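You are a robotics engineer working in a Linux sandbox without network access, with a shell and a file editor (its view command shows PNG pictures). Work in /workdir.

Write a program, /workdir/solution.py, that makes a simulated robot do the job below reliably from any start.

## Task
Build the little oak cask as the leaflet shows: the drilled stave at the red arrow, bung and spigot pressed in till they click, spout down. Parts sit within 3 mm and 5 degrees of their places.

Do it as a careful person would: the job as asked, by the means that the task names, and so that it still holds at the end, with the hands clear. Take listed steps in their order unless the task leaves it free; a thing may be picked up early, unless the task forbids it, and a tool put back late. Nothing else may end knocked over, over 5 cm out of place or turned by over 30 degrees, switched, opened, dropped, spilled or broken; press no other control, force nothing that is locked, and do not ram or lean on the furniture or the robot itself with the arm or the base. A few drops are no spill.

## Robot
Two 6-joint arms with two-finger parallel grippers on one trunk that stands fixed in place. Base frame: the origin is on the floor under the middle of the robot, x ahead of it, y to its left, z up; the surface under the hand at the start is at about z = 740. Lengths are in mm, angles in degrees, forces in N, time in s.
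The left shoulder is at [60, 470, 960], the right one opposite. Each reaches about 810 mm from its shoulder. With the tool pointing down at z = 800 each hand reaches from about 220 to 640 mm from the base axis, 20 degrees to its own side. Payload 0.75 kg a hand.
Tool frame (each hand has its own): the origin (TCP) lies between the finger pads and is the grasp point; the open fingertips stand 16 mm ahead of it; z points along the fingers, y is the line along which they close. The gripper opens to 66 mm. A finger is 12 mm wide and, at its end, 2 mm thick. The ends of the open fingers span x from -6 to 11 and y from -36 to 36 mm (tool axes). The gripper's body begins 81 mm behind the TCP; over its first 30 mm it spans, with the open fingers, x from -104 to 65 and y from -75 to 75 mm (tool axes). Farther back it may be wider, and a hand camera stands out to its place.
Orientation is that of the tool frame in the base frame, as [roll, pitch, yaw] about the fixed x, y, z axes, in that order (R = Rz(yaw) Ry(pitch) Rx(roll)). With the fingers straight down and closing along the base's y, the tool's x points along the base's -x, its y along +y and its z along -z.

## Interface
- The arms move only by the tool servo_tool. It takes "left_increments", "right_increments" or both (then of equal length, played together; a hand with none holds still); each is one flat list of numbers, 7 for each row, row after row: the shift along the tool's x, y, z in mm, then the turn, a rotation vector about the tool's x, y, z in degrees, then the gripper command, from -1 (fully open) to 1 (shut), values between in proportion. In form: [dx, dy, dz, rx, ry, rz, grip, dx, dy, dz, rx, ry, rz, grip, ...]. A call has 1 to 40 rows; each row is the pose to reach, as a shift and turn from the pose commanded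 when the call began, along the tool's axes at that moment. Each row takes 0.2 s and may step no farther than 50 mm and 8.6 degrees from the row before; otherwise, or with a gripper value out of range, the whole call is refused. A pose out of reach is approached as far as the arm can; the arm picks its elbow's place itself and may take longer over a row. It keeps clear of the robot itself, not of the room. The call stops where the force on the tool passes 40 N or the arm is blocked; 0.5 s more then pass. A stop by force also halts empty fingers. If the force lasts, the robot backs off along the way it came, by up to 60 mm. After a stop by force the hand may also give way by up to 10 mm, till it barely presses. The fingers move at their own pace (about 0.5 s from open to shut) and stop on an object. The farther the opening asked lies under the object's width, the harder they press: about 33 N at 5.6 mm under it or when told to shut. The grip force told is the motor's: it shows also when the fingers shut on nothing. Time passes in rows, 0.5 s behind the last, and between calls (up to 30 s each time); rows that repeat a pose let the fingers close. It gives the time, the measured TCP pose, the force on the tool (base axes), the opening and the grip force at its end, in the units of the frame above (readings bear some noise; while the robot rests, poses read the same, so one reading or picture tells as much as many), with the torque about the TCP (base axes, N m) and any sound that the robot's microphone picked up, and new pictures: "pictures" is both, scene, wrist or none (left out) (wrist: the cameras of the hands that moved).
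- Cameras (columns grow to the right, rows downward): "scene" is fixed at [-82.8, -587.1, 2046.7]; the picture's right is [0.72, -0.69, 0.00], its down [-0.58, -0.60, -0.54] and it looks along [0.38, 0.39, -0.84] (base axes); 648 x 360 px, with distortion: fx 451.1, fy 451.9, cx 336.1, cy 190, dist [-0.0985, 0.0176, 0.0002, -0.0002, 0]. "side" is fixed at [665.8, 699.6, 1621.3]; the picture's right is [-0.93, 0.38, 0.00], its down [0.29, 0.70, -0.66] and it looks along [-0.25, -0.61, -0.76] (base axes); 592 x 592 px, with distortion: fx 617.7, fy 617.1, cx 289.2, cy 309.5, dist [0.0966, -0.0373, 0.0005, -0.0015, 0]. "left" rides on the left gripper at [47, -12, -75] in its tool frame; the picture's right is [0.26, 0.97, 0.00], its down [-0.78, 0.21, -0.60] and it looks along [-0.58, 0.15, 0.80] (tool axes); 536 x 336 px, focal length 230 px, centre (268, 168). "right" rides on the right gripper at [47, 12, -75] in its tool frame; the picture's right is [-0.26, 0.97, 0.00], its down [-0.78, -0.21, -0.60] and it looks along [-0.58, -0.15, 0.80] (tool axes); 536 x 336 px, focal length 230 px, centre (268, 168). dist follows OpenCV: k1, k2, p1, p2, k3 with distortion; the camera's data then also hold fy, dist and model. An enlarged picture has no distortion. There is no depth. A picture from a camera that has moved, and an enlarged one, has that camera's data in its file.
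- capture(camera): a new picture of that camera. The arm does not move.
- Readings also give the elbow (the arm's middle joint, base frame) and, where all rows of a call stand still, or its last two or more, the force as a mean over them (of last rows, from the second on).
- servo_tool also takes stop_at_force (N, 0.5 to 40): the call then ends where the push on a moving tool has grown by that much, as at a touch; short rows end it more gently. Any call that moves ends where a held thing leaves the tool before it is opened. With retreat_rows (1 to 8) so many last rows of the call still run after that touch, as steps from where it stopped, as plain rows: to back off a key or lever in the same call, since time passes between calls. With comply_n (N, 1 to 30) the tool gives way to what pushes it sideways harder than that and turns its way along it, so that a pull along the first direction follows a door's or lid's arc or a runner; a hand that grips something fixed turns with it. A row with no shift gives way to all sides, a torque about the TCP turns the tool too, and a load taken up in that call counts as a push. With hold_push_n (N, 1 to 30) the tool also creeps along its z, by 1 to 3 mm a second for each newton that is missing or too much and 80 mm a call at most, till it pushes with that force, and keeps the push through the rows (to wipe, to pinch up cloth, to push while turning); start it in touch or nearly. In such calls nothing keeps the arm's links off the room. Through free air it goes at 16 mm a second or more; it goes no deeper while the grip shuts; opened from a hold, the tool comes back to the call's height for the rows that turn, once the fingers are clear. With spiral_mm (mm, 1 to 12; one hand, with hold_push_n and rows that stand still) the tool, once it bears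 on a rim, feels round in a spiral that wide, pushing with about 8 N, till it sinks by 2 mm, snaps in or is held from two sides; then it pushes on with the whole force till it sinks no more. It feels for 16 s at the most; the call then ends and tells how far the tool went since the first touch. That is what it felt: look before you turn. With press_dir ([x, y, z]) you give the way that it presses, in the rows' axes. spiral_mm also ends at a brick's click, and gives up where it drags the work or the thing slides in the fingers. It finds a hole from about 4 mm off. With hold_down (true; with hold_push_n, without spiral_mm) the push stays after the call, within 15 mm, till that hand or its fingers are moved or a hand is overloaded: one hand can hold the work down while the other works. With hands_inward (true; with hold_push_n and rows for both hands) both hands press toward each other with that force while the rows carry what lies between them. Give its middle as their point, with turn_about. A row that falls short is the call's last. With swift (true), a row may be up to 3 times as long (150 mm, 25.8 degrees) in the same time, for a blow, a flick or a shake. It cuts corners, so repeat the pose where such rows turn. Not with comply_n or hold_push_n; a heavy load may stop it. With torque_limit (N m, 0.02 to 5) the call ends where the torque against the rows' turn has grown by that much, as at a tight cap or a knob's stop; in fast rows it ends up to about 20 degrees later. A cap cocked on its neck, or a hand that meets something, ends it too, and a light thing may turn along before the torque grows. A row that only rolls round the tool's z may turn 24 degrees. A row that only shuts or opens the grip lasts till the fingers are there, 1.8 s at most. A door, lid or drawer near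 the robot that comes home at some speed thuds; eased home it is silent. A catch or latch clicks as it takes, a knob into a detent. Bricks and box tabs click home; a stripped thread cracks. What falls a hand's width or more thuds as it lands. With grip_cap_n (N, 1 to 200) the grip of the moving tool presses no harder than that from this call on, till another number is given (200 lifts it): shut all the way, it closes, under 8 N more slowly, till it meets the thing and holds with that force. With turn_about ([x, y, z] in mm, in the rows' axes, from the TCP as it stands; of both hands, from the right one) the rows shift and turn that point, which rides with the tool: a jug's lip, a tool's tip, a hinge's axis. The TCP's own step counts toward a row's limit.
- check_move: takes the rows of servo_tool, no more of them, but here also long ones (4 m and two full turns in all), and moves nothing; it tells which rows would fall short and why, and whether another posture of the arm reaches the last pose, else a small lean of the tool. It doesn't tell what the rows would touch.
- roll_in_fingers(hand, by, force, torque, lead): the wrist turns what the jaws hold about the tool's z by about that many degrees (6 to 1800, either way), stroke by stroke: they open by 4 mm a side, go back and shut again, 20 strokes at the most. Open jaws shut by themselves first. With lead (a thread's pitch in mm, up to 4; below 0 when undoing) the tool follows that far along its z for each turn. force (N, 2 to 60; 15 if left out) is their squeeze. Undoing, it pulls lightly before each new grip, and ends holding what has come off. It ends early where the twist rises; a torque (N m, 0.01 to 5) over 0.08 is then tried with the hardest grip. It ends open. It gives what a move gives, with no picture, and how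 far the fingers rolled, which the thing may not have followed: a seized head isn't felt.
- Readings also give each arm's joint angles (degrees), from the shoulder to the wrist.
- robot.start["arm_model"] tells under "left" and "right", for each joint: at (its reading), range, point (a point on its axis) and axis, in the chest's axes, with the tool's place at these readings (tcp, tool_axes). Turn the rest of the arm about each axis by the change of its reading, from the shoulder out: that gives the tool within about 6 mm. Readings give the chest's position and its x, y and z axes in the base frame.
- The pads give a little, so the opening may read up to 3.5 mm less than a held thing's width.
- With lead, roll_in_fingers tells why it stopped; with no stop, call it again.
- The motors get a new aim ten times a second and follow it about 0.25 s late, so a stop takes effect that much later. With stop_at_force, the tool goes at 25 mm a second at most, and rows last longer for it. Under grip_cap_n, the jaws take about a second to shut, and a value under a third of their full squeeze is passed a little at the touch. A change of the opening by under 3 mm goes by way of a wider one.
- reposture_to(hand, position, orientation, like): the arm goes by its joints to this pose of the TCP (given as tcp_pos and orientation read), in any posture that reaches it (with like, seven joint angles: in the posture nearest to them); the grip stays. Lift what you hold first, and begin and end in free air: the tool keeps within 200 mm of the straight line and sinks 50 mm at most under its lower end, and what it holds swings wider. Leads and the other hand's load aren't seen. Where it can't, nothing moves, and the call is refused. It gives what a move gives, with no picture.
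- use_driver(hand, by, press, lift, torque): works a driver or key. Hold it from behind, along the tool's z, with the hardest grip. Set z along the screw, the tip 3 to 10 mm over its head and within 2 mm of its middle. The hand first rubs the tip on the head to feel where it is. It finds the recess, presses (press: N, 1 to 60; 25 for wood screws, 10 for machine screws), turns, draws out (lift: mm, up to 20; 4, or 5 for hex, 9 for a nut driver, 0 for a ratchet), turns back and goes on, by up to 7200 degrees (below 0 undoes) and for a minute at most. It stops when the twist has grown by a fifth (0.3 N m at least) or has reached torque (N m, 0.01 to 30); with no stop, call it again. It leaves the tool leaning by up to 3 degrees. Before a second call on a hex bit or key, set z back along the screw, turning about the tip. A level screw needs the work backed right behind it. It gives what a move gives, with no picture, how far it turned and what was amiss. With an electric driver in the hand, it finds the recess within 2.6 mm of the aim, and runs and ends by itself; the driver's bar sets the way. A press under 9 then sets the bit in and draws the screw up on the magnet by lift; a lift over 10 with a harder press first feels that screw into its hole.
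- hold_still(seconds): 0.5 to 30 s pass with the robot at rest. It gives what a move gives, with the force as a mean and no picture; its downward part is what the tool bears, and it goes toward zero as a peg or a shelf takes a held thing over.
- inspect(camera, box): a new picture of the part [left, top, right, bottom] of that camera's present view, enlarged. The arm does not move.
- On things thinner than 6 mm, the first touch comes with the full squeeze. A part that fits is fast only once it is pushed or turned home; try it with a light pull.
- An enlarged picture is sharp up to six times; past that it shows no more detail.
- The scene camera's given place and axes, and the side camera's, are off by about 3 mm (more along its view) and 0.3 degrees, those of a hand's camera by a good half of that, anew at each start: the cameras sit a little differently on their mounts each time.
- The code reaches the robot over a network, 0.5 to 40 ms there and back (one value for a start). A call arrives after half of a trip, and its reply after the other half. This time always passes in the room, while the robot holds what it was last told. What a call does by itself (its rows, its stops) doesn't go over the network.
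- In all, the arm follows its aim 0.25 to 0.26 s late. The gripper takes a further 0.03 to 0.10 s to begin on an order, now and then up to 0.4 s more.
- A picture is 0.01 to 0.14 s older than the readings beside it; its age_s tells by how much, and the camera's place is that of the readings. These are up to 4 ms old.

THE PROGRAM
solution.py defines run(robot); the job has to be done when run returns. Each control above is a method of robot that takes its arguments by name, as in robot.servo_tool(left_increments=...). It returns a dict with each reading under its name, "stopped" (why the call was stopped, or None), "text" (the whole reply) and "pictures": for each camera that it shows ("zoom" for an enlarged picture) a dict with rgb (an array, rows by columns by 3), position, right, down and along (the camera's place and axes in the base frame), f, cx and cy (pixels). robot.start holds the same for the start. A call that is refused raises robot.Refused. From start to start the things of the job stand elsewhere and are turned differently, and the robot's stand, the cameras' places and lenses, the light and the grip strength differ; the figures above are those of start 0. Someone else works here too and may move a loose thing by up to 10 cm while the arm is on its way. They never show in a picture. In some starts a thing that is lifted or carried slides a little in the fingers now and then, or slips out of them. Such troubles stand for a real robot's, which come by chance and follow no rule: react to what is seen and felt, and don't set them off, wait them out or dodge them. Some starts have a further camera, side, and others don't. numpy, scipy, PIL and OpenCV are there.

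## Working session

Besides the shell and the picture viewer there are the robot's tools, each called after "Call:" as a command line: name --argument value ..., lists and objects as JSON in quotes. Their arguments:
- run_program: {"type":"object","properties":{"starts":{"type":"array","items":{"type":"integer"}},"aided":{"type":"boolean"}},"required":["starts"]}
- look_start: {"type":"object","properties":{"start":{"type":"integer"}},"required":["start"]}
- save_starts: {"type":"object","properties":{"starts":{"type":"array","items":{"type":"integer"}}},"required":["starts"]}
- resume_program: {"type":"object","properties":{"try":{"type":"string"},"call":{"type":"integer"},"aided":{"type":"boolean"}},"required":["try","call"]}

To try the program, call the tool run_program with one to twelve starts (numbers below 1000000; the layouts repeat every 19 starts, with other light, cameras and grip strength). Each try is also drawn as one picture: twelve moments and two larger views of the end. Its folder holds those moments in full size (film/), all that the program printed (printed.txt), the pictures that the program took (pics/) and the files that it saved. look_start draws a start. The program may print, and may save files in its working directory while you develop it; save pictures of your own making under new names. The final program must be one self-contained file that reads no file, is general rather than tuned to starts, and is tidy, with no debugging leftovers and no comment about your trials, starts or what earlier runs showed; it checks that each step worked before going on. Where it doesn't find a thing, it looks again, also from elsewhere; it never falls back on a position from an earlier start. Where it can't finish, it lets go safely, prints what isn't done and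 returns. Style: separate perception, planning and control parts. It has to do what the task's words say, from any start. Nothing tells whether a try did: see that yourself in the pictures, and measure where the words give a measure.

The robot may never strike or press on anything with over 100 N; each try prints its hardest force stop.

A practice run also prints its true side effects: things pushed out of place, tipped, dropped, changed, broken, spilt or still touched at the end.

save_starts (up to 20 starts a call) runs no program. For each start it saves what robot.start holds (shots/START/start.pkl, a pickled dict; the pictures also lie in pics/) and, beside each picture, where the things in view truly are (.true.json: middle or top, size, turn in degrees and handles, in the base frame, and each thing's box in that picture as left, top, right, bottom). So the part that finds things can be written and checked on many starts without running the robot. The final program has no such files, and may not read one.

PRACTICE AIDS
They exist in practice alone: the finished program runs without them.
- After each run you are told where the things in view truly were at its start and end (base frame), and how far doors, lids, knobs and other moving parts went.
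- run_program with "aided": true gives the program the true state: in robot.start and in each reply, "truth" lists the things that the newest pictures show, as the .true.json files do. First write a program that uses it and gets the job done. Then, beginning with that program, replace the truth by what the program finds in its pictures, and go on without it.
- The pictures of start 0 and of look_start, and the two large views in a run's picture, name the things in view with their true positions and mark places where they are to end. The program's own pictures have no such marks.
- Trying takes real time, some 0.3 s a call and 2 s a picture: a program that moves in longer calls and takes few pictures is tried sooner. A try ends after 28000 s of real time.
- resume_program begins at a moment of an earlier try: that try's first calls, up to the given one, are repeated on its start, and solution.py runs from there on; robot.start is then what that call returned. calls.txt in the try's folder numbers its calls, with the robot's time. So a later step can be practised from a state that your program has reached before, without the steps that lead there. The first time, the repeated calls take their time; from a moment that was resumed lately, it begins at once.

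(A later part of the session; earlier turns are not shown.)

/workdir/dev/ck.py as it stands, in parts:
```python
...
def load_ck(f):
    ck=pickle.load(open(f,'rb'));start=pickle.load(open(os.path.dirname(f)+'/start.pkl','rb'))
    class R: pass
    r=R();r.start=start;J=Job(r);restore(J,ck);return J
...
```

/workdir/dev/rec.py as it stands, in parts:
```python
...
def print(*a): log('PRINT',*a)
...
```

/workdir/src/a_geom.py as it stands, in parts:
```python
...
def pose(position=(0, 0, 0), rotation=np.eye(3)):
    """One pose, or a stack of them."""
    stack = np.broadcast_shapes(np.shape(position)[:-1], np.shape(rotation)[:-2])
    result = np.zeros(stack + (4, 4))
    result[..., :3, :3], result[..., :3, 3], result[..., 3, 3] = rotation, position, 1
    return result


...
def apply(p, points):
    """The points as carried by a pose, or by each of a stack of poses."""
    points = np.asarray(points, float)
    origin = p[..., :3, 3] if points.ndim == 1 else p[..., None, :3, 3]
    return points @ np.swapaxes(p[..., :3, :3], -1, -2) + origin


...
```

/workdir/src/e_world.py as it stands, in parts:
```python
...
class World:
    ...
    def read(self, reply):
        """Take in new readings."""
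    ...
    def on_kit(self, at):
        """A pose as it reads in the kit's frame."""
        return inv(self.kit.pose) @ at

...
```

```bash
cd /workdir; sed -n 300,380p src/g2_grips.py; cat src/c_kit.py
```

```text
            found = []
            for batch in cheapest_first(own + onward, 150, most):
                found += [Grip(poses[k], widths[k], own[k] + cost, hand, families[k], opening, way_out)
                          for k, cost, opening, way_out in zip(batch, *self._open_hand(
                              hand, tools[batch], spans[batch], thing, obstacles, (18, 12, 7))) if np.isfinite(cost)]
                if len(found) > 30:
                    break
            ways += found
        return ways

    def placings(self, hand, thing, grips, seat, slack=0.0, most=120):
        """For each grip, the best way in which this hand can seat the part with it, or None.

        slack is how much of the usual margins may be given up.
        """
        spins = KINDS[thing.name].spins
        held = (spins[:, None] @ np.array([grip.pose for grip in grips])).reshape(-1, 4, 4)
        widths, costs = np.tile([(grip.width, grip.cost) for grip in grips], (len(spins), 1)).T
        obstacles = [body.grown(-slack) for body in self.planner.room([thing])] + [STAND]
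        coming = [seat.at(seat.engage + 3) @ held, seat.at(seat.engage + 3, 1) @ held,
                  seat.at(seat.engage + 20, 1) @ held]
        costs = (costs + norm(held[:, :3, 3] - seat.tip) / 250
                 + self.strain_at(hand, *coming, seat.at(seat.shorts[-1]) @ held, slack=slack))
        by_grip = costs.reshape(len(spins), -1)
        by_grip[by_grip > np.sort(by_grip, 0)[:5][-1]] = np.inf
        for tools in coming:
            live = np.flatnonzero(np.isfinite(costs))
            room = hand_clearance(tools[live], widths[live], obstacles)
            costs[live] += np.where(room < 3, np.inf, 0.08 * np.maximum(6 - room, 0))
        best = [None] * len(grips)
        for rank, short in enumerate(seat.shorts):
            live = [k for k in np.argsort(costs) if np.isfinite(costs[k]) and not best[k % len(grips)]][:most]
            found = self._open_hand(hand, seat.at(short) @ held[live], widths[live],
                                    Body("", thing.shape, seat.at(short)), obstacles, (12, 7), slack) if live else ()
            for k, cost, opening, way_out in zip(live, *found):
                cost, j = cost + costs[k] + 0.5 * rank, k % len(grips)
                if cost < (best[j].cost if best[j] else np.inf):
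                    best[j] = Placing(cost, spins[k // len(grips)], short, opening, way_out)
        return best

    def ways_to_seat(self, thing, seat):
        """The grips, one of each family, from which a hand can seat the part; if need be, with slimmer margins."""
        grips = KINDS[thing.name].grips
        for slack in SLACKS:
            ways = [replace(grip, hand=hand, cost=placing.cost) for hand in HANDS
                    for grip, placing in zip(grips, self.placings(hand, thing, grips, seat, slack)) if placing]
            if len(ways) > 1:
                break
        return ways

    def _meeting_strain(self, shape, grip):
        tools = self.meetings @ pose(-shape.centre) @ grip.pose
        joints = backward(grip.hand, tools) - self.world.state[self.world.arm_slots[grip.hand]][OFFSET]
        return strain(joints) + np.where(room_to_move(joints) > 8, 0, np.inf)

    @staticmethod
    def _room_between(giver, takers):
        """How far each taker's hand stays from the giver's, as the one comes and the other leaves."""
        tools, openings = np.array([grip.pose for grip in takers]), np.array([grip.width + 16 for grip in takers])
        return np.min([hand_clearance(tools @ pose(-b * Z), openings,
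                                      hand_bodies("", giver.pose @ pose(-a * Z), giver.width + 14))
                       for a, b in ((0, 0), (0, 30), (30, 0))], 0)

    def meeting(self, thing, giver, taker, strains):
        """The pose at which the part can pass from one grip to the other, or None."""
        planner, world = self.planner, self.world
        x, y, z = world.on_kit(self.meetings)[:, :3, 3].T
        costs = strains + z / 140 + np.maximum(TABLE_EDGE + 120 - x, 0) / 50 + np.maximum(120 - np.hypot(x, y), 0) / 80
        parts = self.meetings[[k for k in np.argsort(costs)[:30] if np.isfinite(costs[k])]] @ pose(-thing.shape.centre)
        obstacles = planner.room([thing])
        for grip, back in itertools.product((giver, taker), (0, STAND_OFF)):
            if len(parts):
                joints = world.posture(grip.hand, parts @ grip.pose @ pose(-back * Z))
                parts = parts[(room_to_move(joints) > JOINT_MARGIN) & (clearance(thing.shape, parts, obstacles) > 24)
                              & (planner.arm_clearance(grip.hand, joints, obstacles, FULL_OPENING, False) > 20)]
        for part in parts:
            giving = arm_bodies(giver.hand, *world.reach(giver.hand, world.posture(giver.hand, part @ giver.pose)), 40)
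            taking = world.posture(taker.hand, part @ taker.pose @ pose(np.outer([0, -STAND_OFF], Z)))
            if (planner.arm_clearance(taker.hand, taking, giving[3:], FULL_OPENING, False).min() > 20
                    and clearance(LIMB, planner.forearms(taker.hand, taking), giving).min() > 24):
                return part


# ======================================================================================
# The shapes of the kit and of the robot.
# ======================================================================================

# The kit's own frame has its origin in the middle of the base, just under the slots' chamfers.
BASE_TOP, MAT_LEVEL, TABLE_LEVEL, TABLE_EDGE = 0.7, -39.3, -49.3, -239.7
SLOT_RADIUS, TAP_SLOT = 52.6, 180
STAVE_HEIGHT, TENON_LENGTH, STAVE_INSIDE = 150, 14, -7.1
STAVE_STEPS = ((62.8, 0, 17), (60.2, 17, 73), (57.6, 73, 123.3), (55, 123.3, 150))
TAP_HOLE = np.array([7.6, 0, 54.6])
RACK_SLOTS = np.array([[x, 244.5 + 54 * k, -21.8] for x in (-69.9, 35.2) for k in range(-2, 3)])
STICK_HOLDER, SPIGOT_REST = np.array([-160, 243, -36.0]), np.array([-134.4, 0, -10.1])


def kit_shapes():
    """The kit as the cameras see it; the base, racks and holders alone; the mat and the table alone."""
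    slot = rectangle(3.75, 9.25, 0) + SLOT_RADIUS * X
    marks = [(apply(turn(36 * k * Z), slot), Z) for k in range(10)]
    marks += [(circle(9.4, 0, 16), Z), (np.array([[-62, 0, 0], [-72, 9.5, 0], [-72, -9.5, 0]]), Z),
              (rectangle(154.2, 409.7, MAT_LEVEL) - 45.5 * X, Z), (circle(8.8, -17.8, 16) + [-160, 187.1, 0], Z)]
    solids = [lathe([(71.9, 0), (71.9, -19.8)], 20, 9), box(-79.6, 79.6, -79.6, 79.6, MAT_LEVEL, -19.8),
              box(-180, -140, 165.2, 265, MAT_LEVEL, -17.8), box(-159.3, -135.5, -11.8, 11.8, MAT_LEVEL, -17.8)]
    solids += [box(x - 17.9, x + 17.9, 109.4, 378.9, MAT_LEVEL, -21.8) for x in set(RACK_SLOTS[:, 0])]
    marks += [(rectangle(4, 9.7, 0) + slot, Z) for slot in RACK_SLOTS]
    marks += [(np.array([[TABLE_EDGE, y, TABLE_LEVEL] for y in (-440, 440)]), np.array([Z, -Z]))]
    blocks = [box(-199.7, 108.7, -409.7, 409.7, TABLE_LEVEL, MAT_LEVEL),
              box(TABLE_EDGE, 600, -900, 900, TABLE_LEVEL - 40, TABLE_LEVEL)]
    return Shape(solids, marks, blocks, 4), Shape(blocks=solids), Shape(blocks=blocks)


def leaflet_shape():
    """An A3 sheet that leans back on its stand; the origin is the middle of its lower edge."""
    sheet = apply(turn(30 * Y), box(0, 2, -210, 210, 0, 297))
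    stand = np.vstack([apply(turn(30 * Y), box(4, 5, -190, 190, 10, 200)), box(10, 190, -200, 200, 0, 1)])
    return Shape([sheet], blocks=[stand], spacing=10)


def tap_hole_marks():
    return [(apply(pose([x, 0, TAP_HOLE[2]], rot(90 * Y)), circle(radius, 0, 14)), np.sign(x) * X)
            for x, radius in ((STAVE_INSIDE, 5.5), (TAP_HOLE[0], 5.1), (TAP_HOLE[0], 9.5))]


def stave_shape(marks=()):
    """x points out of the cask and z up; the origin is in the shoulder, over the tenon."""
    solids = [box(-3.5, 3.5, -9, 9, -TENON_LENGTH, 0)]
    for radius, low, high in STAVE_STEPS:
        section = np.vstack([radius * heading(np.linspace(-17.4, 17.4, 7)) - SLOT_RADIUS * X,
                             [[STAVE_INSIDE, -14.2, 0], [STAVE_INSIDE, 14.2, 0]]])
        solids.append(np.vstack([section + low * Z, section + high * Z]))
    middle = np.array([[0, y, z] for y in (-7, 7) for z in (10, 35, 80, 110, 140)])
    return Shape(solids, marks, bulk=[np.vstack(solids[1:]), solids[0]],
                 patches=[(middle + STAVE_INSIDE * X, -X, -0.5), (middle + 5 * X, X, 0.3)])


def stick_shape():
    """The origin is in the foot; the top end has no grooves."""
    return Shape([lathe([(8.6, 0), (8.6, 120)], 20)], spacing=2.5,
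                 patches=[(circle(8.6, z, 6), circle(1, 0, 6), -0.4) for z in range(25, 120, 20)])


def hoop_shape(radius, height, wall=2.1):
    """The origin is in the middle of the lower rim."""
    pieces = [np.array([r * heading(15.0 * (k + j)) + z * Z for r in (radius - wall + 0.5, radius - 0.1)
                        for j in (0, 1) for z in (0, height)]) for k in range(24)]
    outward = circle(1, 0, 60, 3)
    rims = [(circle(radius, height, 60), Z), (circle(radius - wall, height, 60), Z),
            (circle(radius, 0, 60), outward), (circle(radius - wall, 0, 60), -outward)]
    return Shape(marks=rims, blocks=pieces, spacing=7, bulk=[np.vstack(pieces[k:k + 2]) for k in range(0, 24, 2)])


def lid_shape():
    """The origin is in the underside of the rim."""
    return Shape([lathe([(43, -8), (43, 0)], 32), lathe([(55.2, 0), (55.2, 7.3)], 40),
                  lathe([(20, 7.3), (20, 23)])], [(circle(8.9, 23, 16), Z)], patches=[(circle(42, 7.3, 12), Z, 0.4)])


def bung_shape():
    """The origin is in the underside of the head."""
    return Shape([lathe([(6.9, -15), (8.5, -12.2), (8.5, 0)], 20),
                  lathe([(13.9, 0), (13.9, 11.7), (12.2, 14.1)])], spacing=2,
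                 patches=[(circle(6, 14.1, 4), Z, -0.3), (circle(13.9, 6, 8), circle(1, 0, 8), -0.3),
                          (circle(8.5, -9, 8), circle(1, 0, 8), 0.3)])


def spigot_shape():
    """The plug points along x from the origin; the spout points down."""
    body, handle = (-39.3, 0, -7.6, 7.6, -7.6, 7.6), (-32.2, -6.8, -2.8, 2.8, 13.3, 21.9)
    round_parts = [apply(turn(90 * Y), lathe([(4.8, 0), (4.8, 9.8), (3.6, 13.2)], 16)),
                   lathe([(4.9, -7.4), (3.85, -24)], 16) - 30.7 * X, lathe([(3.3, 7), (3.3, 14)], 16) - 19.6 * X]
    return Shape([rounded_box(1.3, *body), rounded_box(1, *handle), *round_parts], spacing=2,
                 bulk=[box(*body), box(*handle), *round_parts[:2]])


def finger_solid(side, *sections):
    """A piece of a finger in the tool's frame, from cross-sections (z, least x, most x, least y, most y)."""
    return np.array([(x, side * y, z) for z, x0, x1, y0, y1 in sections for x in (x0, x1) for y in (y0, y1)])


def finger_shape(side):
    tip, knuckle = (15.5, -1, 8.8, 0, 1.8), (-42, -22.5, 26, 3.5, 26)
    return Shape(blocks=[finger_solid(side, tip, (0, -6.8, 13.4, 0, 8.3), knuckle),
                         finger_solid(side, knuckle, (-56, -28, 30, 4.5, 30), (-81, -18, 22, 4, 40))])


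def open_fingers_shape():
    """The edges by which a hand's camera finds its own place on the hand."""
    def both(*sections):
        return [finger_solid(side, *sections) + side * FULL_OPENING / 2 * Y for side in (1, -1)]

    knuckle, window = (-40, -11, 22.3, 0, 17), np.array([[4.5, 0, -5.1], [14.1, 0, -40], [-2.2, 0, -40]])
    return Shape(both((15.5, -1, 8.8, 0, 1.8), knuckle),
                 [(window + side * FULL_OPENING / 2 * Y, -side * Y) for side in (1, -1)],
                 both(knuckle, (-52, -14, 31, 0, 23), (-81, -14, 31, 0, 36)), 1.5)


FULL_OPENING = 66.0
PAD, FINGERTIPS = np.array([2.5, 0, 6]), box(-1, 8.8, -1.8, 1.8, 15.5, 15.5)
KIT, FIXTURES, FLOOR = kit_shapes()
MAT = Shape(blocks=[FLOOR.solids[0].corners])
WALLS = Shape(blocks=[box(-900, 600, -760, -715, -100, 1000), box(545, 600, -760, 900, -100, 1000)])
LEAFLET, OPEN_FINGERS = leaflet_shape(), open_fingers_shape()
STAVE, TAP_STAVE, STICK = stave_shape(), stave_shape(tap_hole_marks()), stick_shape()
TAP_HOLE_ONLY = Shape(marks=tap_hole_marks(), blocks=[box(-6, 6, -9, 9, 45, 64)])
HOOPS = {"iron hoop": hoop_shape(62.8, 20), "steel hoop": hoop_shape(60.3, 16), "brass hoop": hoop_shape(57.8, 16)}
LID, BUNG, SPIGOT = lid_shape(), bung_shape(), spigot_shape()
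# What is left of a part without the end that goes into a hole.
CORES = {STAVE: Shape(blocks=[STAVE.bulk[0].corners]), STICK: Shape(blocks=[lathe([(8.6, 21), (8.6, 120)])]),
         BUNG: Shape(blocks=[BUNG.solids[1].corners]), SPIGOT: Shape(blocks=[SPIGOT.bulk[0].corners])}
FINGERS = {side: finger_shape(side) for side in (1, -1)}
RAIL = np.vstack([box(-19, 22, -76, 76, -110, -77), box(-36, 30, -15, 15, -110, -77)])
BRACKET = np.array([[x, y, z] for y in (-24, 24) for x, z in ((-30, -110), (-104, -91), (-117, -120), (-108, -145), (-30, -145))])
PALM = Shape(blocks=[RAIL, box(-30, 32, -40, 40, -150, -110), BRACKET,
                     box(30, 63, -24, 24, -95, -65), box(-30, 30, -32, 32, -225, -150)])
LIMB = Shape(blocks=[box(-32, 32, -32, 32, -20, 320)])
STAND = Body("stand", Shape(blocks=[box(-300, 170, -600, 600, 770, 835), box(0, 120, 410, 530, 835, 1000),
                                    box(0, 120, -530, -410, 835, 1000)]), np.eye(4))
```

```bash
cd /workdir; awk '$1>=572 && $1<=660' runs/026_start66/log.txt | cut -c1-200 | head -90; cat dev/lib.py dev/ck.py dev/show.py
```

```text
 573 1100.3   283   v290 left f230 | kit 96/0.63/96 d1.6,0.4 | stave NO -34/0.09/-31 | stave NO -28/0.12/-28
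 574 1100.3   284   v291 left f536 | kit NO 2/0.85/2 | stave NO -46/0.07/-48
 576 1108.2   285   v292 left f230 | kit 7/0.77/3 d1.6,0.2 | stave NO -22/0.12/-21 | stave 60/0.76/59 d22.4,24.4
 577 1108.2   285   v293 left f501 | kit 5/0.93/5 d0.1,0.0 | stave 61/0.76/59 d0.9,1.3
 579 1111.3   285   v294 left f230 | kit 98/0.74/98 d3.0,0.2 | stave 76/0.72/77 d4.3,0.3
 580 1111.3   289  drag stave@[173. 115. -43.] T(left,p[ 8.  0. 63.],s[ -1.  12. -21.],z[-0.6   0.78 -0.17])
 580 1111.3   289   v295 left f529 | kit 6/0.89/6 d0.2,0.0 | stave 84/0.75/84 d0.2,0.5
 582 1120.8   289   v296 left f230 | kit 32/0.70/32 d0.8,0.2 | stave 46/0.56/46 d1.2,1.8
 583 1122.6   289   grip left 0.0 -> 0.1 F [5.5, -2.6, -4.4]
 585 1124.9   290   v297 left f230 | kit 10/0.76/7 d0.2,0.0
 587 1128.7   290   lean left [-0. -0. -4.] F [2.6, -1.1, 8.5] off [ 0.66 -1.08  1.91] ok
 588 1131.2   290   lean left [-0.2 -1.6 -4. ] F [-3.8, 2.8, 9.6] off [ -8.78 -12.     1.7 ] ok
 589 1133.6   290  check_on stave@[164.  98. -43.] 2
 591 1136.4   290   v298 left f230 | kit 51/0.66/51 d0.9,0.3 | stave 72/0.71/51 d19.5,0.6
 592 1136.4   291   v299 left f581 | kit 19/0.91/2 d0.8,0.1 | stave 68/0.66/68 d0.6,0.2
 594 1141.6   291   v300 left f230 | kit 159/0.71/159 d1.9,0.2 | stave 69/0.69/69 d1.1,0.3
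 595 1141.6   292  v301 left f596 | kit 14/0.78/14 d0.3,0.0 | stave 71/0.78/71 d0.3,0.1
 595 1141.6   292  == CK stave S(-144) seated 10
 595 1141.6   294  check_on stave@[173. 115. -44.]
 597 1147.4   295   v302 left f230 | kit 94/0.67/94 d2.0,0.2 | stave 47/0.63/47 d1.1,0.3
 598 1147.4   298  drag stave@[173. 114. -43.] T(left,p[ 8. -0. 58.],s[ -0.  11. -21.],z[-0.71  0.71  0.  ])
 598 1147.4   298   v303 left f702 | kit 5/0.91/5 d0.4,0.1 | stave 78/0.71/78 d0.4,0.5
 600 1152.7   298   v304 left f230 | kit 12/0.87/4 d0.9,0.1 | stave 50/0.66/50 d1.6,0.3
 601 1154.5   298   grip left 0.0 -> 0.0 F [6.5, -3.6, -3.7]
 603 1157.0   298   v305 left f230 | kit 12/0.94/8 d0.5,0.0
 605 1160.5   298   lean left [-0. -0. -4.] F [3.7, -3.2, 9.7] off [ 0.52 -0.12  0.04] ok
 606 1162.4   298   lean left [-0.3 -1.6 -4. ] F [-7.0, 5.8, 10.2] off [ -9.03 -10.46   0.2 ] ok
 607 1164.8   298  check_on stave@[163.  98. -42.] 2
 609 1167.5   299   v306 left f230 | kit 54/0.74/54 d2.5,0.1 | stave NO 30/0.45/1 | stave 76/0.71/54 d19.8,0.6
 610 1167.5   299   v307 left f576 | kit 12/0.92/5 d0.6,0.1 | stave 84/0.76/84 d0.5,0.2
 612 1171.4   300   v308 left f230 | kit 221/0.67/221 d1.8,0.4 | stave 79/0.76/79 d0.3,0.1
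 613 1171.4   300  v309 left f717 | kit 11/0.79/11 d0.2,0.0 | stave 79/0.68/79 d0.4,0.3
 613 1171.4   300  == CK stave S(-144) seated 10
 613 1171.4   302  check_on stave@[173. 114. -45.]
 615 1176.2   303   v310 left f230 | kit 112/0.65/112 d1.8,0.3 | stave 69/0.71/69 d0.2,0.8
 616 1176.2   305  shove stave@[173. 114. -46.] T(left,p[ -2. -33.  96.],s[ -1.  23. -10.],z[-0.76  0.65 -0.01])
 616 1176.2   305   v311 left f633 | kit 19/0.92/19 d0.4,0.0 | stave 94/0.76/95 d0.5,0.8
 618 1182.0   305   v312 left f230 | kit 10/0.80/10 d1.6,0.2 | stave 28/0.63/11 d3.1,0.2
 619 1183.7   306   grip left 0.0 -> 0.1 F [6.9, -3.6, -3.5]
 621 1185.8   306   v313 left f230 | kit 8/0.82/3 d1.3,0.3
 626 1193.9   306  check_on stave@[178. 102. -44.] 2
 628 1196.0   306   v314 left f230 | kit 38/0.66/38 d1.3,0.1 | stave 61/0.70/57 d5.2,9.1
 629 1196.0   307   v315 left f544 | kit 11/0.74/11 d0.3,0.0 | stave 72/0.77/73 d0.3,0.4
 631 1201.7   307   v316 left f230 | kit 58/0.66/58 d0.9,0.1 | stave 57/0.66/56 d1.5,0.6
 632 1201.7   308  v317 left f692 | kit 8/0.94/8 d0.1,0.0 | stave 71/0.66/70 d0.6,0.3
 632 1201.7   308  == CK stave S(-144) seated 10
 632 1201.7   309  check_on stave@[181. 106. -43.]
 634 1211.3   310   v318 left f230 | kit 148/0.69/148 d1.9,0.3 | stave 76/0.73/76 d1.7,0.3
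 635 1211.3   312  drag stave@[180. 106. -44.] T(left,p[  5.  -0. 109.],s[ -0.  -7. -17.],z[-0.67  0.73  0.11])
 635 1211.3   312   v319 left f678 | kit NO 3/0.88/3 | stave 94/0.75/93 d0.4,0.2
 637 1217.9   312   v320 left f230 | kit 5/0.85/3 d0.2,0.1 | stave 23/0.58/23 d1.6,0.3
 638 1219.7   312   grip left 0.0 -> 0.0 F [7.0, -5.5, -5.1]
 640 1222.0   312   v321 left f230 | kit NO 0/0.00/0
 642 1225.5   312   lean left [-0. -0. -4.] F [-7.9, 6.2, 12.0] off [0.18 0.95 1.47] ok
 643 1227.4   312   lean left [-1.3 -0.9 -4. ] F [10.3, -6.2, 8.1] off [-2.11 -5.97  1.33] ok
 644 1229.1   312   lean left [-1.3 -0.9 -4. ] F [7.8, -3.8, 7.5] off [ 1.22 -1.92  1.15] ok
 645 1230.7   312   lean left [-1.3 -0.9 -4. ] F [7.6, -1.4, 8.1] off [2.81 1.   0.89] ok
 646 1233.0   312  check_on stave@[169.  97. -43.] 2
 648 1236.1   313   v322 left f230 | kit 5/0.84/2 d0.9,0.1 | stave 62/0.65/13 d15.7,0.6
 649 1236.1   313   v323 left f491 | kit NO 0/0.00/0 | stave 73/0.62/74 d0.4,0.3
 651 1241.8   313   v324 left f230 | kit 49/0.74/49 d3.4,0.2 | stave 70/0.70/71 d3.1,0.8
 652 1241.8   314  v325 left f495 | kit 15/0.94/15 d0.3,0.1 | stave 80/0.71/80 d0.5,0.2
 652 1241.8   314  == CK stave S(-144) seated 10
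 652 1241.8   317  check_on stave@[180. 106. -44.]
 654 1248.3   317   v326 left f230 | kit 168/0.67/168 d1.4,0.1 | stave 64/0.67/64 d0.5,0.9
 655 1248.3   319  drag stave@[180. 106. -43.] T(left,p[ 8.  0. 53.],s[ -0.  -2. -20.],z[-0.69  0.71 -0.12])
 655 1248.3   319   v327 left f538 | kit 21/0.73/21 d0.8,0.1 | stave 59/0.67/59 d1.4,0.5
 657 1255.8   320   v328 left f230 | kit 19/0.67/19 d1.1,0.1 | stave 47/0.59/47 d0.5,0.6
 658 1257.6   320   grip left 0.0 -> 0.0 F [-0.2, 0.4, 2.4]
 660 1260.0   320   v329 left f230 | kit 10/0.69/4 d0.2,0.7
import os
os.environ['OPENBLAS_NUM_THREADS']='1'
import glob,pickle,time,sys,json
exec(compile(''.join(open(f).read() for f in sorted(glob.glob('/workdir/src/*.py'))),'/workdir/tmp/all.py','exec'))
open('/workdir/tmp/all.py','w').write(''.join(open(f).read() for f in sorted(glob.glob('/workdir/src/*.py'))))
np.set_printoptions(precision=2,suppress=True,linewidth=170)
exec(open('/workdir/dev/draw.py').read())
def truth(s):
    out={}
    for f in glob.glob(f'/workdir/shots/{s%19}/pics/*.true.json'):
        for t in json.load(open(f))['things']: out[t['name'],tuple(t['centre'])]=t
    return list(out.values())
def true_base(s):
    return [np.array(t['centre'][:2]+[789.5])-[-160,243,0] for t in truth(s) if t['name']=='charred stick'][0]
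# load a checkpoint offline (needs dev/lib.py)
_s=open('/workdir/dev/rec.py').read();exec(_s[_s.index('def restore'):_s.index('def run(')])
def load_ck(f):
    ck=pickle.load(open(f,'rb'));start=pickle.load(open(os.path.dirname(f)+'/start.pkl','rb'))
    class R: pass
    r=R();r.start=start;J=Job(r);restore(J,ck);return J
def moves(run): return [[np.array(x) if isinstance(x,list) else x for x in json.loads(l)] for l in open(run+'/moves.txt')]
# show.py run name v1 v2 ... : crops around a thing with its supposed outline
exec(open('/workdir/dev/lib.py').read())
run,name=sys.argv[1:3];ims=[];L=[]
for a in sys.argv[3:]:
    v=load_view(f'{run}/v{int(a):03d}.pkl');T=v.d['things']
    B=[Body(n,KIT if n=='kit' else LEAFLET if n=='leaflet' else KINDS[n].shape,p) for n,p,h in T]
    sel=[b for b,(n,p,h) in zip(B,T) if name=='all' and n not in('kit','leaflet') or n==name or (name=='held' and h)]
    g=np.clip(255*(v.rgb/255.)**0.7,0,255).astype(np.uint8);v.rgb=g
    sc=536/v.size[0]
    im=draw(v,sel,sc=sc*1.0,others=[b for b in B if b not in sel]) if os.environ.get('RAW') is None else cv2.resize(g[:,:,::-1],None,fx=sc,fy=sc)
    ims.append(im[:400]);L.append(f"{a} {v.d['name']}")
sheet(ims,3,labels=L)
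```

```bash
cd /workdir; ls runs/026_start66/ck*.pkl | tail -45 | xargs -n1 basename | tr '\n' ' '; cat > tmp/a1.py <<'E'
exec(open('dev/lib.py').read());exec(open('dev/ck.py').read())
for f in ['ck0065','ck0595','ck0632','ck0879','ck0919']:
    fs=glob.glob(f'runs/026_start66/{f}.pkl')
    if not fs: print('no',f);continue
    J=load_ck(fs[0]);W=J.world
    print(f,'kit',W.kit.pose[:3,3])
    for t in W.things:
        if t.name=='leaflet' or (t.name=='stave' and not t.seated):
            p=W.on_kit(t.pose);print(' ',t.name,apply(p,t.shape.centre),'o',p[:3,3],'x',p[:3,0],'z',p[:3,2])
E
timeout 300 python -u tmp/a1.py; timeout 200 python dev/show.py runs/026_start66 stave 294 295 300 301 318 319; cat src/j_skills.py
```

```text
ck0390.pkl ck0408.pkl ck0411.pkl ck0422.pkl ck0434.pkl ck0455.pkl ck0459.pkl ck0476.pkl ck0488.pkl ck0508.pkl ck0512.pkl ck0524.pkl ck0536.pkl ck0567.pkl ck0571.pkl ck0595.pkl ck0613.pkl ck0632.pkl ck0652.pkl ck0671.pkl ck0689.pkl ck0707.pkl ck0727.pkl ck0745.pkl ck0765.pkl ck0785.pkl ck0804.pkl ck0824.pkl ck0842.pkl ck0861.pkl ck0879.pkl ck0897.pkl ck0916.pkl ck0919.pkl ck0925.pkl ck0931.pkl ck0937.pkl ck0943.pkl ck0949.pkl ck0955.pkl ck0961.pkl ck0967.pkl ck0974.pkl ck0981.pkl ck0987.pkl ck0065 kit [464.41 -69.98 789.37]
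  leaflet [312.24 -16.05  80.87] o [214.95  -2.15 -44.74] x [ 0.99 -0.14 -0.03] z [ 0.03 -0.    1.  ]
  stave [-88.16 439.48 -25.61] o [-37.82 485.14 -22.99] x [-0.04 -0.05  1.  ] z [-0.74 -0.67 -0.06]
  stave [-102.66  346.1   -14.61] o [-38.77 367.07  -4.37] x [-0.18  0.01  0.98] z [-0.94 -0.31 -0.17]
  stave [184.62 110.73 -21.09] o [134.92  70.11 -43.6 ] x [-0.24 -0.2   0.95] z [0.74 0.6  0.31]
  stave [-101.46  449.85  -42.63] o [-33.6  451.68 -38.41] x [ 0.04  0.05 -1.  ] z [-1.   -0.03 -0.04]
  stave [185.89 203.17 -18.24] o [124.96 224.13 -40.03] x [-0.34 -0.09  0.94] z [ 0.9  -0.31  0.3 ]
  stave [ 90.31 298.11 -33.31] o [ 98.24 230.69 -29.03] x [ 0.06 -0.03 -1.  ] z [-0.12  0.99 -0.04]
  stave [-70.56 244.6   46.96] o [-69.58 244.28 -21.05] x [-1.    0.01  0.01] z [0.01 0.   1.  ]
  stave [ 34.4  190.11  46.82] o [ 35.53 190.   -21.19] x [-1.    0.01  0.01] z [0.01 0.   1.  ]
  stave [  2.58 212.35 -16.07] o [-45.79 164.65 -12.7 ] x [-0.08  0.04 -1.  ] z [ 0.71  0.7  -0.03]
  stave [-70.6  190.63  46.42] o [-69.45 190.61 -21.59] x [-1.    0.02  0.01] z [ 0.01 -0.    1.  ]
ck0595 kit [464.39 -70.91 788.09]
  leaflet [312.54 -15.59  80.94] o [215.16  -1.61 -44.59] x [ 0.99 -0.14 -0.03] z [ 0.03 -0.    1.  ]
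  stave [172.87 115.31 -43.87] o [130.95  61.75 -44.5 ] x [0.01 0.01 1.  ] z [ 0.62  0.79 -0.01]
ck0632 kit [464.43 -70.92 788.07]
  leaflet [312.54 -15.59  80.94] o [215.16  -1.61 -44.59] x [ 0.99 -0.14 -0.03] z [ 0.03 -0.    1.  ]
  stave [180.55 106.02 -42.52] o [144.14  48.57 -43.37] x [-0.01  0.02  1.  ] z [ 0.54  0.84 -0.01]
ck0879 kit [464.49 -70.82 788.05]
  leaflet [312.54 -15.59  80.94] o [215.16  -1.61 -44.59] x [ 0.99 -0.14 -0.03] z [ 0.03 -0.    1.  ]
  stave [163.67  80.17 -43.65] o [133.38  19.27 -44.06] x [-0.01  0.02  1.  ] z [ 0.45  0.9  -0.02]
ck0919 kit [464.49 -70.8  788.06]
  leaflet [312.54 -15.59  80.94] o [215.16  -1.61 -44.59] x [ 0.99 -0.14 -0.03] z [ 0.03 -0.    1.  ]
  stave [169.77  75.96 -44.05] o [131.75  19.56 -44.17] x [0.   0.02 1.  ] z [ 0.56  0.83 -0.02]


# ======================================================================================
# Control: taking a part up, passing it on, seating it, pressing on it and laying it down.
# ======================================================================================

AFTER_A_CARRY = doubt([1.2, 0.4, 1.2], [1, 2, 1])
AFTER_A_TOUCH = doubt([0.3, 0.15, 0.3], [0.3, 0.6, 0.3])
SEATING_FORCES, KEEPING_FORCE, DRAGGING_FORCE, MOST_FORCE = (5, 9, 13), 1.0, 4.0, 28
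MOST_PECKS, MOST_NUDGES = 24, 7


class Hands:
    def __init__(self, eyes):
        self.eyes, self.mover, self.world = eyes, eyes.mover, eyes.world

    def grip_on(self, thing):
        """The grip by which a part is held now."""
        hand = thing.holder
        return Grip(inv(thing.pose) @ self.world.tool(hand), self.world.opening[hand] + 1.5, hand=hand)

    def arm_at(self, hand, tools, opening):
        """The room that an arm needs for these poses of its tool."""
        return [body.grown(ARM_MARGIN / 2) for tool in tools
                for body in arm_bodies(hand, *self.world.reach(hand, self.world.posture(hand, tool)), opening)]

    def _close_on(self, thing, grip):
        """Come to a grip from a stand-off, looking on the way, and shut the fingers."""
        hand, world, mover = grip.hand, self.world, self.mover

        def tool_at(distance):
            tool = thing.pose @ grip.pose
            return pose(distance * (-tool[:3, 2] if grip.way_out is None else grip.way_out)) @ tool

        if not thing.holder:
            mover.make_room(hand, tool_at(STAND_OFF), tool_at(0))
        mover.go_to(hand, tool_at(STAND_OFF), FULL_OPENING)
        planned = tool_at(0)
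        world.loosen(thing, doubt(1.5, 1.5))
        if thing.holder and not self.eyes.glance(hand, thing, AS_EXPECTED):
            raise Lost(thing)
        if not thing.holder and thing not in self.eyes.look(hand, [thing], sure=AS_EXPECTED)[1]:
            raise Setback(f"the {thing.name} isn't to be seen")
        if lie_apart(planned, tool_at(0), *((15, 12) if thing.holder else (5, 6))):
            raise Setback(f"the {thing.name} has shifted")
        mover.slide(hand, tool_at(22), opening=grip.opening)
        self.eyes.look(hand, [thing])
        if gap(tool_at(22), world.tool(hand))[0] > 2.5:
            mover.land(hand, tool_at(40), tool_at(22))
        mover.slide(hand, tool_at(0), pace=8, in_touch=True)
        width = mover.grip(hand, SHUT)
        if not min(grip.width - 5, 5) < width < max(grip.width + 5, 42 * (grip.family < 0)):
            self._let_go_of(grip, tool_at(STAND_OFF))
            raise Lost(thing, "wasn't gripped as planned")

    def _let_go_of(self, grip, stand_off):
        self.mover.ease(grip.hand)
        self.mover.grip(grip.hand, max(grip.opening, self.world.opening[grip.hand] + 6))
        self.mover.back_off(grip.hand, (stand_off - self.world.tool(grip.hand))[:3, 3])

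    def take(self, thing, grip):
        hand, world = grip.hand, self.world
        self._close_on(thing, grip)
        start = world.tool(hand)
        askew = np.abs(grip.pose[:3, 1]).max() < 0.999 and grip.family < 0
        world.put(thing, thing.pose, IN_A_NEW_GRIP + askew * doubt(2, 8), hand)
        self.mover.back_off(hand, 30 * Z)
        if (world.tool(hand) - start)[2, 3] < 20 and self.mover.force(hand) < 14:
            self.mover.back_off(hand, 32 * Z)
        if (world.tool(hand) - start)[2, 3] < 16:
            self.mover.slide(hand, start, pace=6, in_touch=True)
            world.put(thing, thing.pose, doubt(3, 3))
            self._let_go_of(grip, pose(STAND_OFF * grip.way_out) @ start)
            raise Lost(thing, "doesn't come up")
        if not self.eyes.find_in_hand(thing):
            raise Lost(thing)

    def pass_on(self, thing, taker, meeting):
        """Give a part from the hand that holds it to the other."""
        giver, world, mover = thing.holder, self.world, self.mover
        tool = meeting @ inv(thing.pose) @ world.tool(giver)
        mover.make_room(giver, tool)
        mover.go_to(giver, tool)
        world.loosen(thing, AFTER_A_CARRY)
        if not self.eyes.glance(giver, thing, AS_EXPECTED) and not self.eyes.find_in_hand(thing):
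            raise Lost(thing)
        if lie_apart(meeting @ taker.pose, thing.pose @ taker.pose, 25, 14):
            raise Setback(f"the {thing.name} has slid in the fingers")
        self._close_on(thing, replace(taker, opening=min(taker.width + 18, FULL_OPENING)))
        world.put(thing, thing.pose, IN_A_NEW_GRIP, taker.hand)
        mover.grip(giver, world.opening[giver] + 16)
        mover.back_off(giver, -STAND_OFF * world.tool(giver)[:3, 2])
        if thing in self.eyes.look(giver, [thing], sure=CLEARLY)[1]:
            self.eyes.look(taker.hand, [thing])
        elif not self.eyes.find_in_hand(thing):
            raise Lost(thing)

    def lay_down(self, thing, tool):
        """Lower a held part till the tool has this pose, and let it go."""
        hand, world, mover = thing.holder, self.world, self.mover
        mover.make_room(hand, tool)
        mover.go_to(hand, pose(50 * Z) @ tool)
        mover.slide(hand, tool, pace=6, in_touch=True)
        mover.grip(hand, world.opening[hand] + 14)
        world.put(thing, thing.pose, doubt(4, 6))
        mover.back_off(hand, STAND_OFF * unit(Z / 2 - tool[:3, 2]))

    def slide_to_middle(self, hand, seat):
        """Centre a part that has play in its seat, and that the hand has hold of, by sight."""
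        thing, world, offset = seat.thing, self.world, 0 * X
        for attempt in range(MOST_NUDGES):
            world.put(thing, pose(offset / 2) @ thing.pose, doubt([2, 2, 0.3], 0.2))
            looks = [self.eyes.look_closely(camera, [thing], spots_on(thing), sure=CLEARLY)
                     for camera in (OTHER[hand], *self.eyes.fixed)]
            offset = (seat.at(0) - thing.pose)[:3, 3] * [1, 1, 0]
            if not any(thing in found for _, found in looks) or norm(offset) < 0.8 + 0.12 * attempt:
                return
            self.mover.lean(hand, pose(offset) @ world.tool(hand), thing.centre, KEEPING_FORCE * seat.inward)

    def centre(self, seat, grip):
        """Take hold of a part in its seat, centre it and let it go again."""
        thing, tool = seat.thing, seat.thing.pose @ grip.pose
        avoid = self.arm_at(grip.hand, (tool, pose(STAND_OFF * grip.way_out) @ tool), FULL_OPENING)
        first_finds(self.eyes.studies(thing, OTHER[grip.hand], spots_on(thing), avoid=avoid), 1)
        self._close_on(thing, grip)
        try:
            self.slide_to_middle(grip.hand, seat)
        finally:
            self._let_go_of(grip, pose(STAND_OFF * grip.way_out) @ self.world.tool(grip.hand))

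    def _come_to_touch(self, thing, touch, short):
        """Bring shut fingertips so far short of a touch, looking on the way. Returns the tool's pose at the touch."""
        hand, mover, way = touch.hand, self.mover, thing.pose[:3, :3] @ touch.way

        def tool_at(distance, back=0.0):
            return pose(-distance * way) @ thing.pose @ touch.pose @ pose(-back * Z)

        mover.make_room(hand, tool_at(14, STAND_OFF), tool_at(0))
        mover.go_to(hand, tool_at(14, STAND_OFF), FULL_OPENING)
        self.eyes.look(hand, [thing])
        mover.grip(hand, SHUT)
        mover.slide(hand, tool_at(14))
        self.eyes.look(hand)
        mover.land(hand, tool_at(14), tool_at(short))
        return tool_at(0)

    def press(self, thing, touch, forces):
        """Press on a part harder and harder, unless the work gives way. Returns whether it has clicked."""
        hand, world, mover = touch.hand, self.world, self.mover
        tool, clicks = self._come_to_touch(thing, touch, 3), mover.clicks
        point, (way, shift) = apply(thing.pose, touch.point), [touch.way, touch.shift] @ thing.pose[:3, :3].T
        mover.lean(hand, tool, point, forces[0] * way)
        for force in forces:
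            has_given_way = (world.tool(hand) - pose(shift) @ tool)[:3, 3] @ way > 8
            if (mover.clicks > clicks or has_given_way or mover.force(hand) > MOST_FORCE
                    or not mover.lean(hand, pose(shift) @ tool, point, force * way)):
                break
        mover.ease(hand)
        mover.back_off(hand, -14 * way)
        mover.back_off(hand, -STAND_OFF * world.tool(hand)[:3, 2])
        world.put(thing, pose(0.7 * shift) @ thing.pose, doubt(2, 2))
        return mover.clicks > clicks

    def shove(self, thing, touch):
        """Set the fingertips down beside a lying part and push it along, as far as it goes lightly."""
        hand, world, mover = touch.hand, self.world, self.mover
        tool, shift = self._come_to_touch(thing, touch, 0), thing.pose[:3, :3] @ touch.shift
        try:
            for goal in pose(np.outer([0.35, 0.7, 1], shift)) @ tool:
                mover.slide(hand, goal, pace=5, in_touch=True)
                if gap(goal, world.tool(hand))[0] > 9:
                    break
        finally:
            gone = (world.tool(hand) - tool)[:3, 3] * [1, 1, 0]
            world.put(thing, shoved(thing, apply(thing.pose, touch.point), gone), doubt([8, 8, 3], [4, 4, 9]))
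            mover.back_off(hand, 0.6 * STAND_OFF * unit(Z - 0.5 * tool[:3, 2]) - 5 * unit(shift))

    def drag(self, thing, touch):
        """Press the fingertips lightly on top of a lying part and draw it along."""
        hand, world, mover = touch.hand, self.world, self.mover
        tool, shift = self._come_to_touch(thing, touch, 4), thing.pose[:3, :3] @ touch.shift
        point = apply(thing.pose, touch.point)
        mover.lean(hand, tool, point, -DRAGGING_FORCE * Z)
        start = world.tool(hand)
        for goal in pose(np.outer([0.35, 0.7, 1], shift)) @ tool:
            has_run = mover.lean(hand, goal, point, DRAGGING_FORCE * (0.4 * unit(shift) - Z))
            if not has_run or gap(goal, world.tool(hand))[0] > 9:
                break
        gone = (world.tool(hand) - start)[:3, 3] * [1, 1, 0]
        world.put(thing, pose(0.9 * gone) @ thing.pose, doubt([8, 8, 2], [4, 4, 7]))
        mover.back_off(hand, 0.6 * STAND_OFF * unit(Z - 0.5 * tool[:3, 2]))


class Insertion:
    """Brings a held part into its seat: by sight up to the mouth, and from there by touch."""

    def __init__(self, hands, thing, seat, placing):
        self.hands, self.eyes, self.mover, self.world = hands, hands.eyes, hands.mover, hands.world
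        self.thing, self.seat, self.placing, self.hand = thing, seat, placing, thing.holder
        self.hosts = [seat.host] if seat.on else []
        self.studies, self.clicks_before = iter(()), self.mover.clicks

    def run(self, has_failed_before):
        """Returns whether the part went in and has been let go."""
        seat = self.seat
        views = self.line_up()
        if (has_failed_before or seat.clicking) and self.eyes.check_ends(self.thing, views):
            raise Setback(f"the {self.thing.name} is the other way round")
        if self.enter():
            if seat.has_play or (self.press_home() if seat.clicking else self.ease_home()):
                self.let_go()
                return True
            self.mover.ease(self.hand)
            self.mover.back_off(self.hand, -(seat.engage + 6 - self.height()) * seat.inward)
        self.mover.slide(self.hand, self.tool_at(seat.engage + 20, 1))
        return False

    @property
    def has_clicked(self):
        return bool(self.seat.clicking) and self.mover.clicks > self.clicks_before

    def tool_at(self, height, aside=0.0):
        return self.seat.at(height, aside) @ self.placing.spin @ inv(self.thing.pose) @ self.world.tool(self.hand)

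    @property
    def tip(self):
        return apply(self.thing.pose, self.seat.tip)

    @property
    def spots(self):
        return np.vstack([spots_on(self.thing, self.tip), spots_on(self.thing, most=6)])

    @property
    def tip_doubt(self):
        return self.world.doubt_between(self.thing, self.seat.tip, self.seat.host)

    def second_looks(self, avoid):
        """Studies of the part where it is when the first of them is asked for."""
        yield from self.eyes.studies(self.thing, OTHER[self.hand], self.spots, self.hosts, avoid, may_have_moved=False)

    def watch(self):
        """Measure the part; if no camera finds it, allow that it has slid; if doubt is left, look from elsewhere."""
        thing, seat = self.thing, self.seat
        seen = self.eyes.watch(thing, seat, self.spots, self.hosts)
        if not seen:
            self.world.loosen(thing, AFTER_A_CARRY)
            seen = self.eyes.watch(thing, seat, self.spots, self.hosts)
        is_sure = seen and self.tip_doubt < 1.2 + 0.8 * seat.has_play
        return is_sure or bool(first_finds(self.studies, 1)) or seen

    def height(self):
        """How far the part is short of its seat; a wide part, at its hindmost side."""
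        short, _, slant = self.seat.miss(self.thing.pose)
        return short + self.seat.has_play * 50 * np.sin(np.radians(slant))

    def watch_after_touch(self):
        """Returns whether the part's place is known again."""
        self.world.jog(self.hand)
        self.world.loosen(self.thing, AFTER_A_TOUCH)
        return self.watch() and self.tip_doubt < 3

    def line_up(self):
        """Hold the part before its seat, and measure it there with the other hand's camera. Returns the views."""
        thing, seat, hand, world = self.thing, self.seat, self.hand, self.world
        start, end = self.tool_at(seat.engage + 20, 1), self.tool_at(self.placing.short)
        later = (self.tool_at(seat.engage + 13), end, pose(STAND_OFF * self.placing.way_out) @ end)
        self.mover.make_room(hand, start, *later)
        self.mover.go_to(hand, start)
        world.loosen(thing, AFTER_A_CARRY)
        avoid = self.hands.arm_at(hand, later, self.placing.opening)
        at_mouth = apply(seat.at(seat.engage + 4) @ self.placing.spin @ inv(thing.pose), spots_on(thing, self.tip, 25, 8))
        views = first_finds(self.eyes.studies(thing, OTHER[hand], np.vstack([self.spots, at_mouth]), self.hosts, avoid), 2)
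        self.studies = self.second_looks(avoid)
        if not views and not self.watch():
            raise Lost(thing)
        if lie_apart(start, self.tool_at(seat.engage + 20, 1), 9, 6):
            raise Setback(f"the {thing.name} has slid in the fingers")
        return views

    def stray(self, attempt):
        """Where to aim beside the hole: against the way that a blocked tip skids, and more at random each time."""
        inward = self.seat.inward
        skid = self.mover.give(self.hand, self.tip, -inward) @ self.mover.slopes(self.hand, self.tip)
        skid = (skid - inward * (skid @ inward)) / abs(skid @ inward)
        dither = np.cross(inward, self.eyes.planner.random.normal(size=3)) * min(0.12 * attempt, 1.1)
        return 0 * X if self.seat.has_play and attempt < 6 else dither - skid / max(norm(skid), 0.7)

    def hover(self, stray):
        """Come to rest just before the mouth, near enough to its line."""
        engage = self.seat.engage
        for _ in range(4):
            self.mover.land(self.hand, self.tool_at(engage + 13, 0.15), pose(stray) @ self.tool_at(engage + 3.5))
            if not self.watch():
                self.mover.slide(self.hand, self.tool_at(engage + 20, 1))
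                raise Lost(self.thing)
            if self.seat.miss(pose(-stray) @ self.thing.pose)[1] < 2:
                return

    def enter(self):
        """Peck at the hole till the part is in; one that has play must be centred as well. Returns whether it is."""
        seat, hand, mover = self.seat, self.hand, self.mover
        bottom = self.placing.short or -1.5
        depth = bottom if seat.has_play else max(seat.engage - 6, bottom)
        inside, blocked = seat.engage - min(3, (seat.engage - depth) / 3), 0
        for attempt in range(MOST_PECKS):
            stray = self.stray(attempt)
            self.hover(stray)
            mover.slide(hand, pose(stray) @ self.tool_at(depth), pace=3, in_touch=True)
            reached = seat.miss(self.thing.pose)[0]
            if reached < seat.engage - 1:
                if not seat.has_play:
                    mover.lean(hand, self.tool_at(depth), self.tip, 3 * seat.inward)
                is_in = self.has_clicked or (self.watch_after_touch() and self.height() < inside)
                if is_in and (not seat.has_play or seat.miss(self.thing.pose)[1] < 1.3 + attempt / 5):
                    return True
            mover.slide(hand, self.tool_at(seat.engage + 6), pace=6, in_touch=True)
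            self.world.loosen(self.thing, AFTER_A_TOUCH)
            blocked += reached > seat.engage + 2
            if blocked > 4:
                break
            if attempt % 4 == 3:
                next(self.studies, None)
        return False

    def is_in_line(self):
        """Whether the tip is where the hole would keep it."""
        short, aside, _ = self.seat.miss(self.thing.pose)
        return -4 < short < self.seat.engage - 2 and aside < 4

    def lean(self, force):
        """Push the part toward the place where it is let go. Returns whether more force may be tried."""
        has_run = self.mover.lean(self.hand, self.tool_at(self.placing.short), self.tip, force * self.seat.inward)
        if not self.has_clicked:
            self.watch_after_touch()
        return has_run and (self.has_clicked or self.is_in_line()) and self.mover.force(self.hand) < MOST_FORCE

    def ease_home(self):
        """Lean on a loose part only while it sinks. Returns whether it would drop home if it were let go."""
        for force in (0, *SEATING_FORCES[:2])[not self.placing.short:]:
            before = self.height()
            if before < self.placing.short + 1.5 or not self.lean(force) or (force and self.height() > before - 0.7):
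                break
        return self.height() < 4 or self.is_in_line()

    def press_home(self):
        """Lean harder and harder till the part clicks, and once more. Returns whether it would stay if let go."""
        for force in self.seat.clicking:
            is_last = self.has_clicked
            if not self.lean(force) or is_last:
                break
        return self.has_clicked or (self.is_in_line() and self.height() < self.seat.engage / 2)

    def let_go(self):
        """Open the hand and draw it back.

        A part that has clicked is pressed a little till it is free; if it is fast in another part,
        which the pressing has dragged aside, that one is centred again first.
        """
        hand, seat, world, mover = self.hand, self.seat, self.world, self.mover
        if self.has_clicked:
            mover.lean(hand, world.tool(hand), self.tip, KEEPING_FORCE * seat.inward)
            if seat.on:
                self.hands.slide_to_middle(hand, seat.on)
        elif not seat.has_play:
            mover.ease(hand)
        mover.grip(hand, self.placing.opening)
        world.put(self.thing, seat.at(0) @ self.placing.spin, doubt(2, 2))
        seat.thing = self.thing
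        mover.back_off(hand, STAND_OFF * self.placing.way_out)
        seat.has_clicked = self.has_clicked
```

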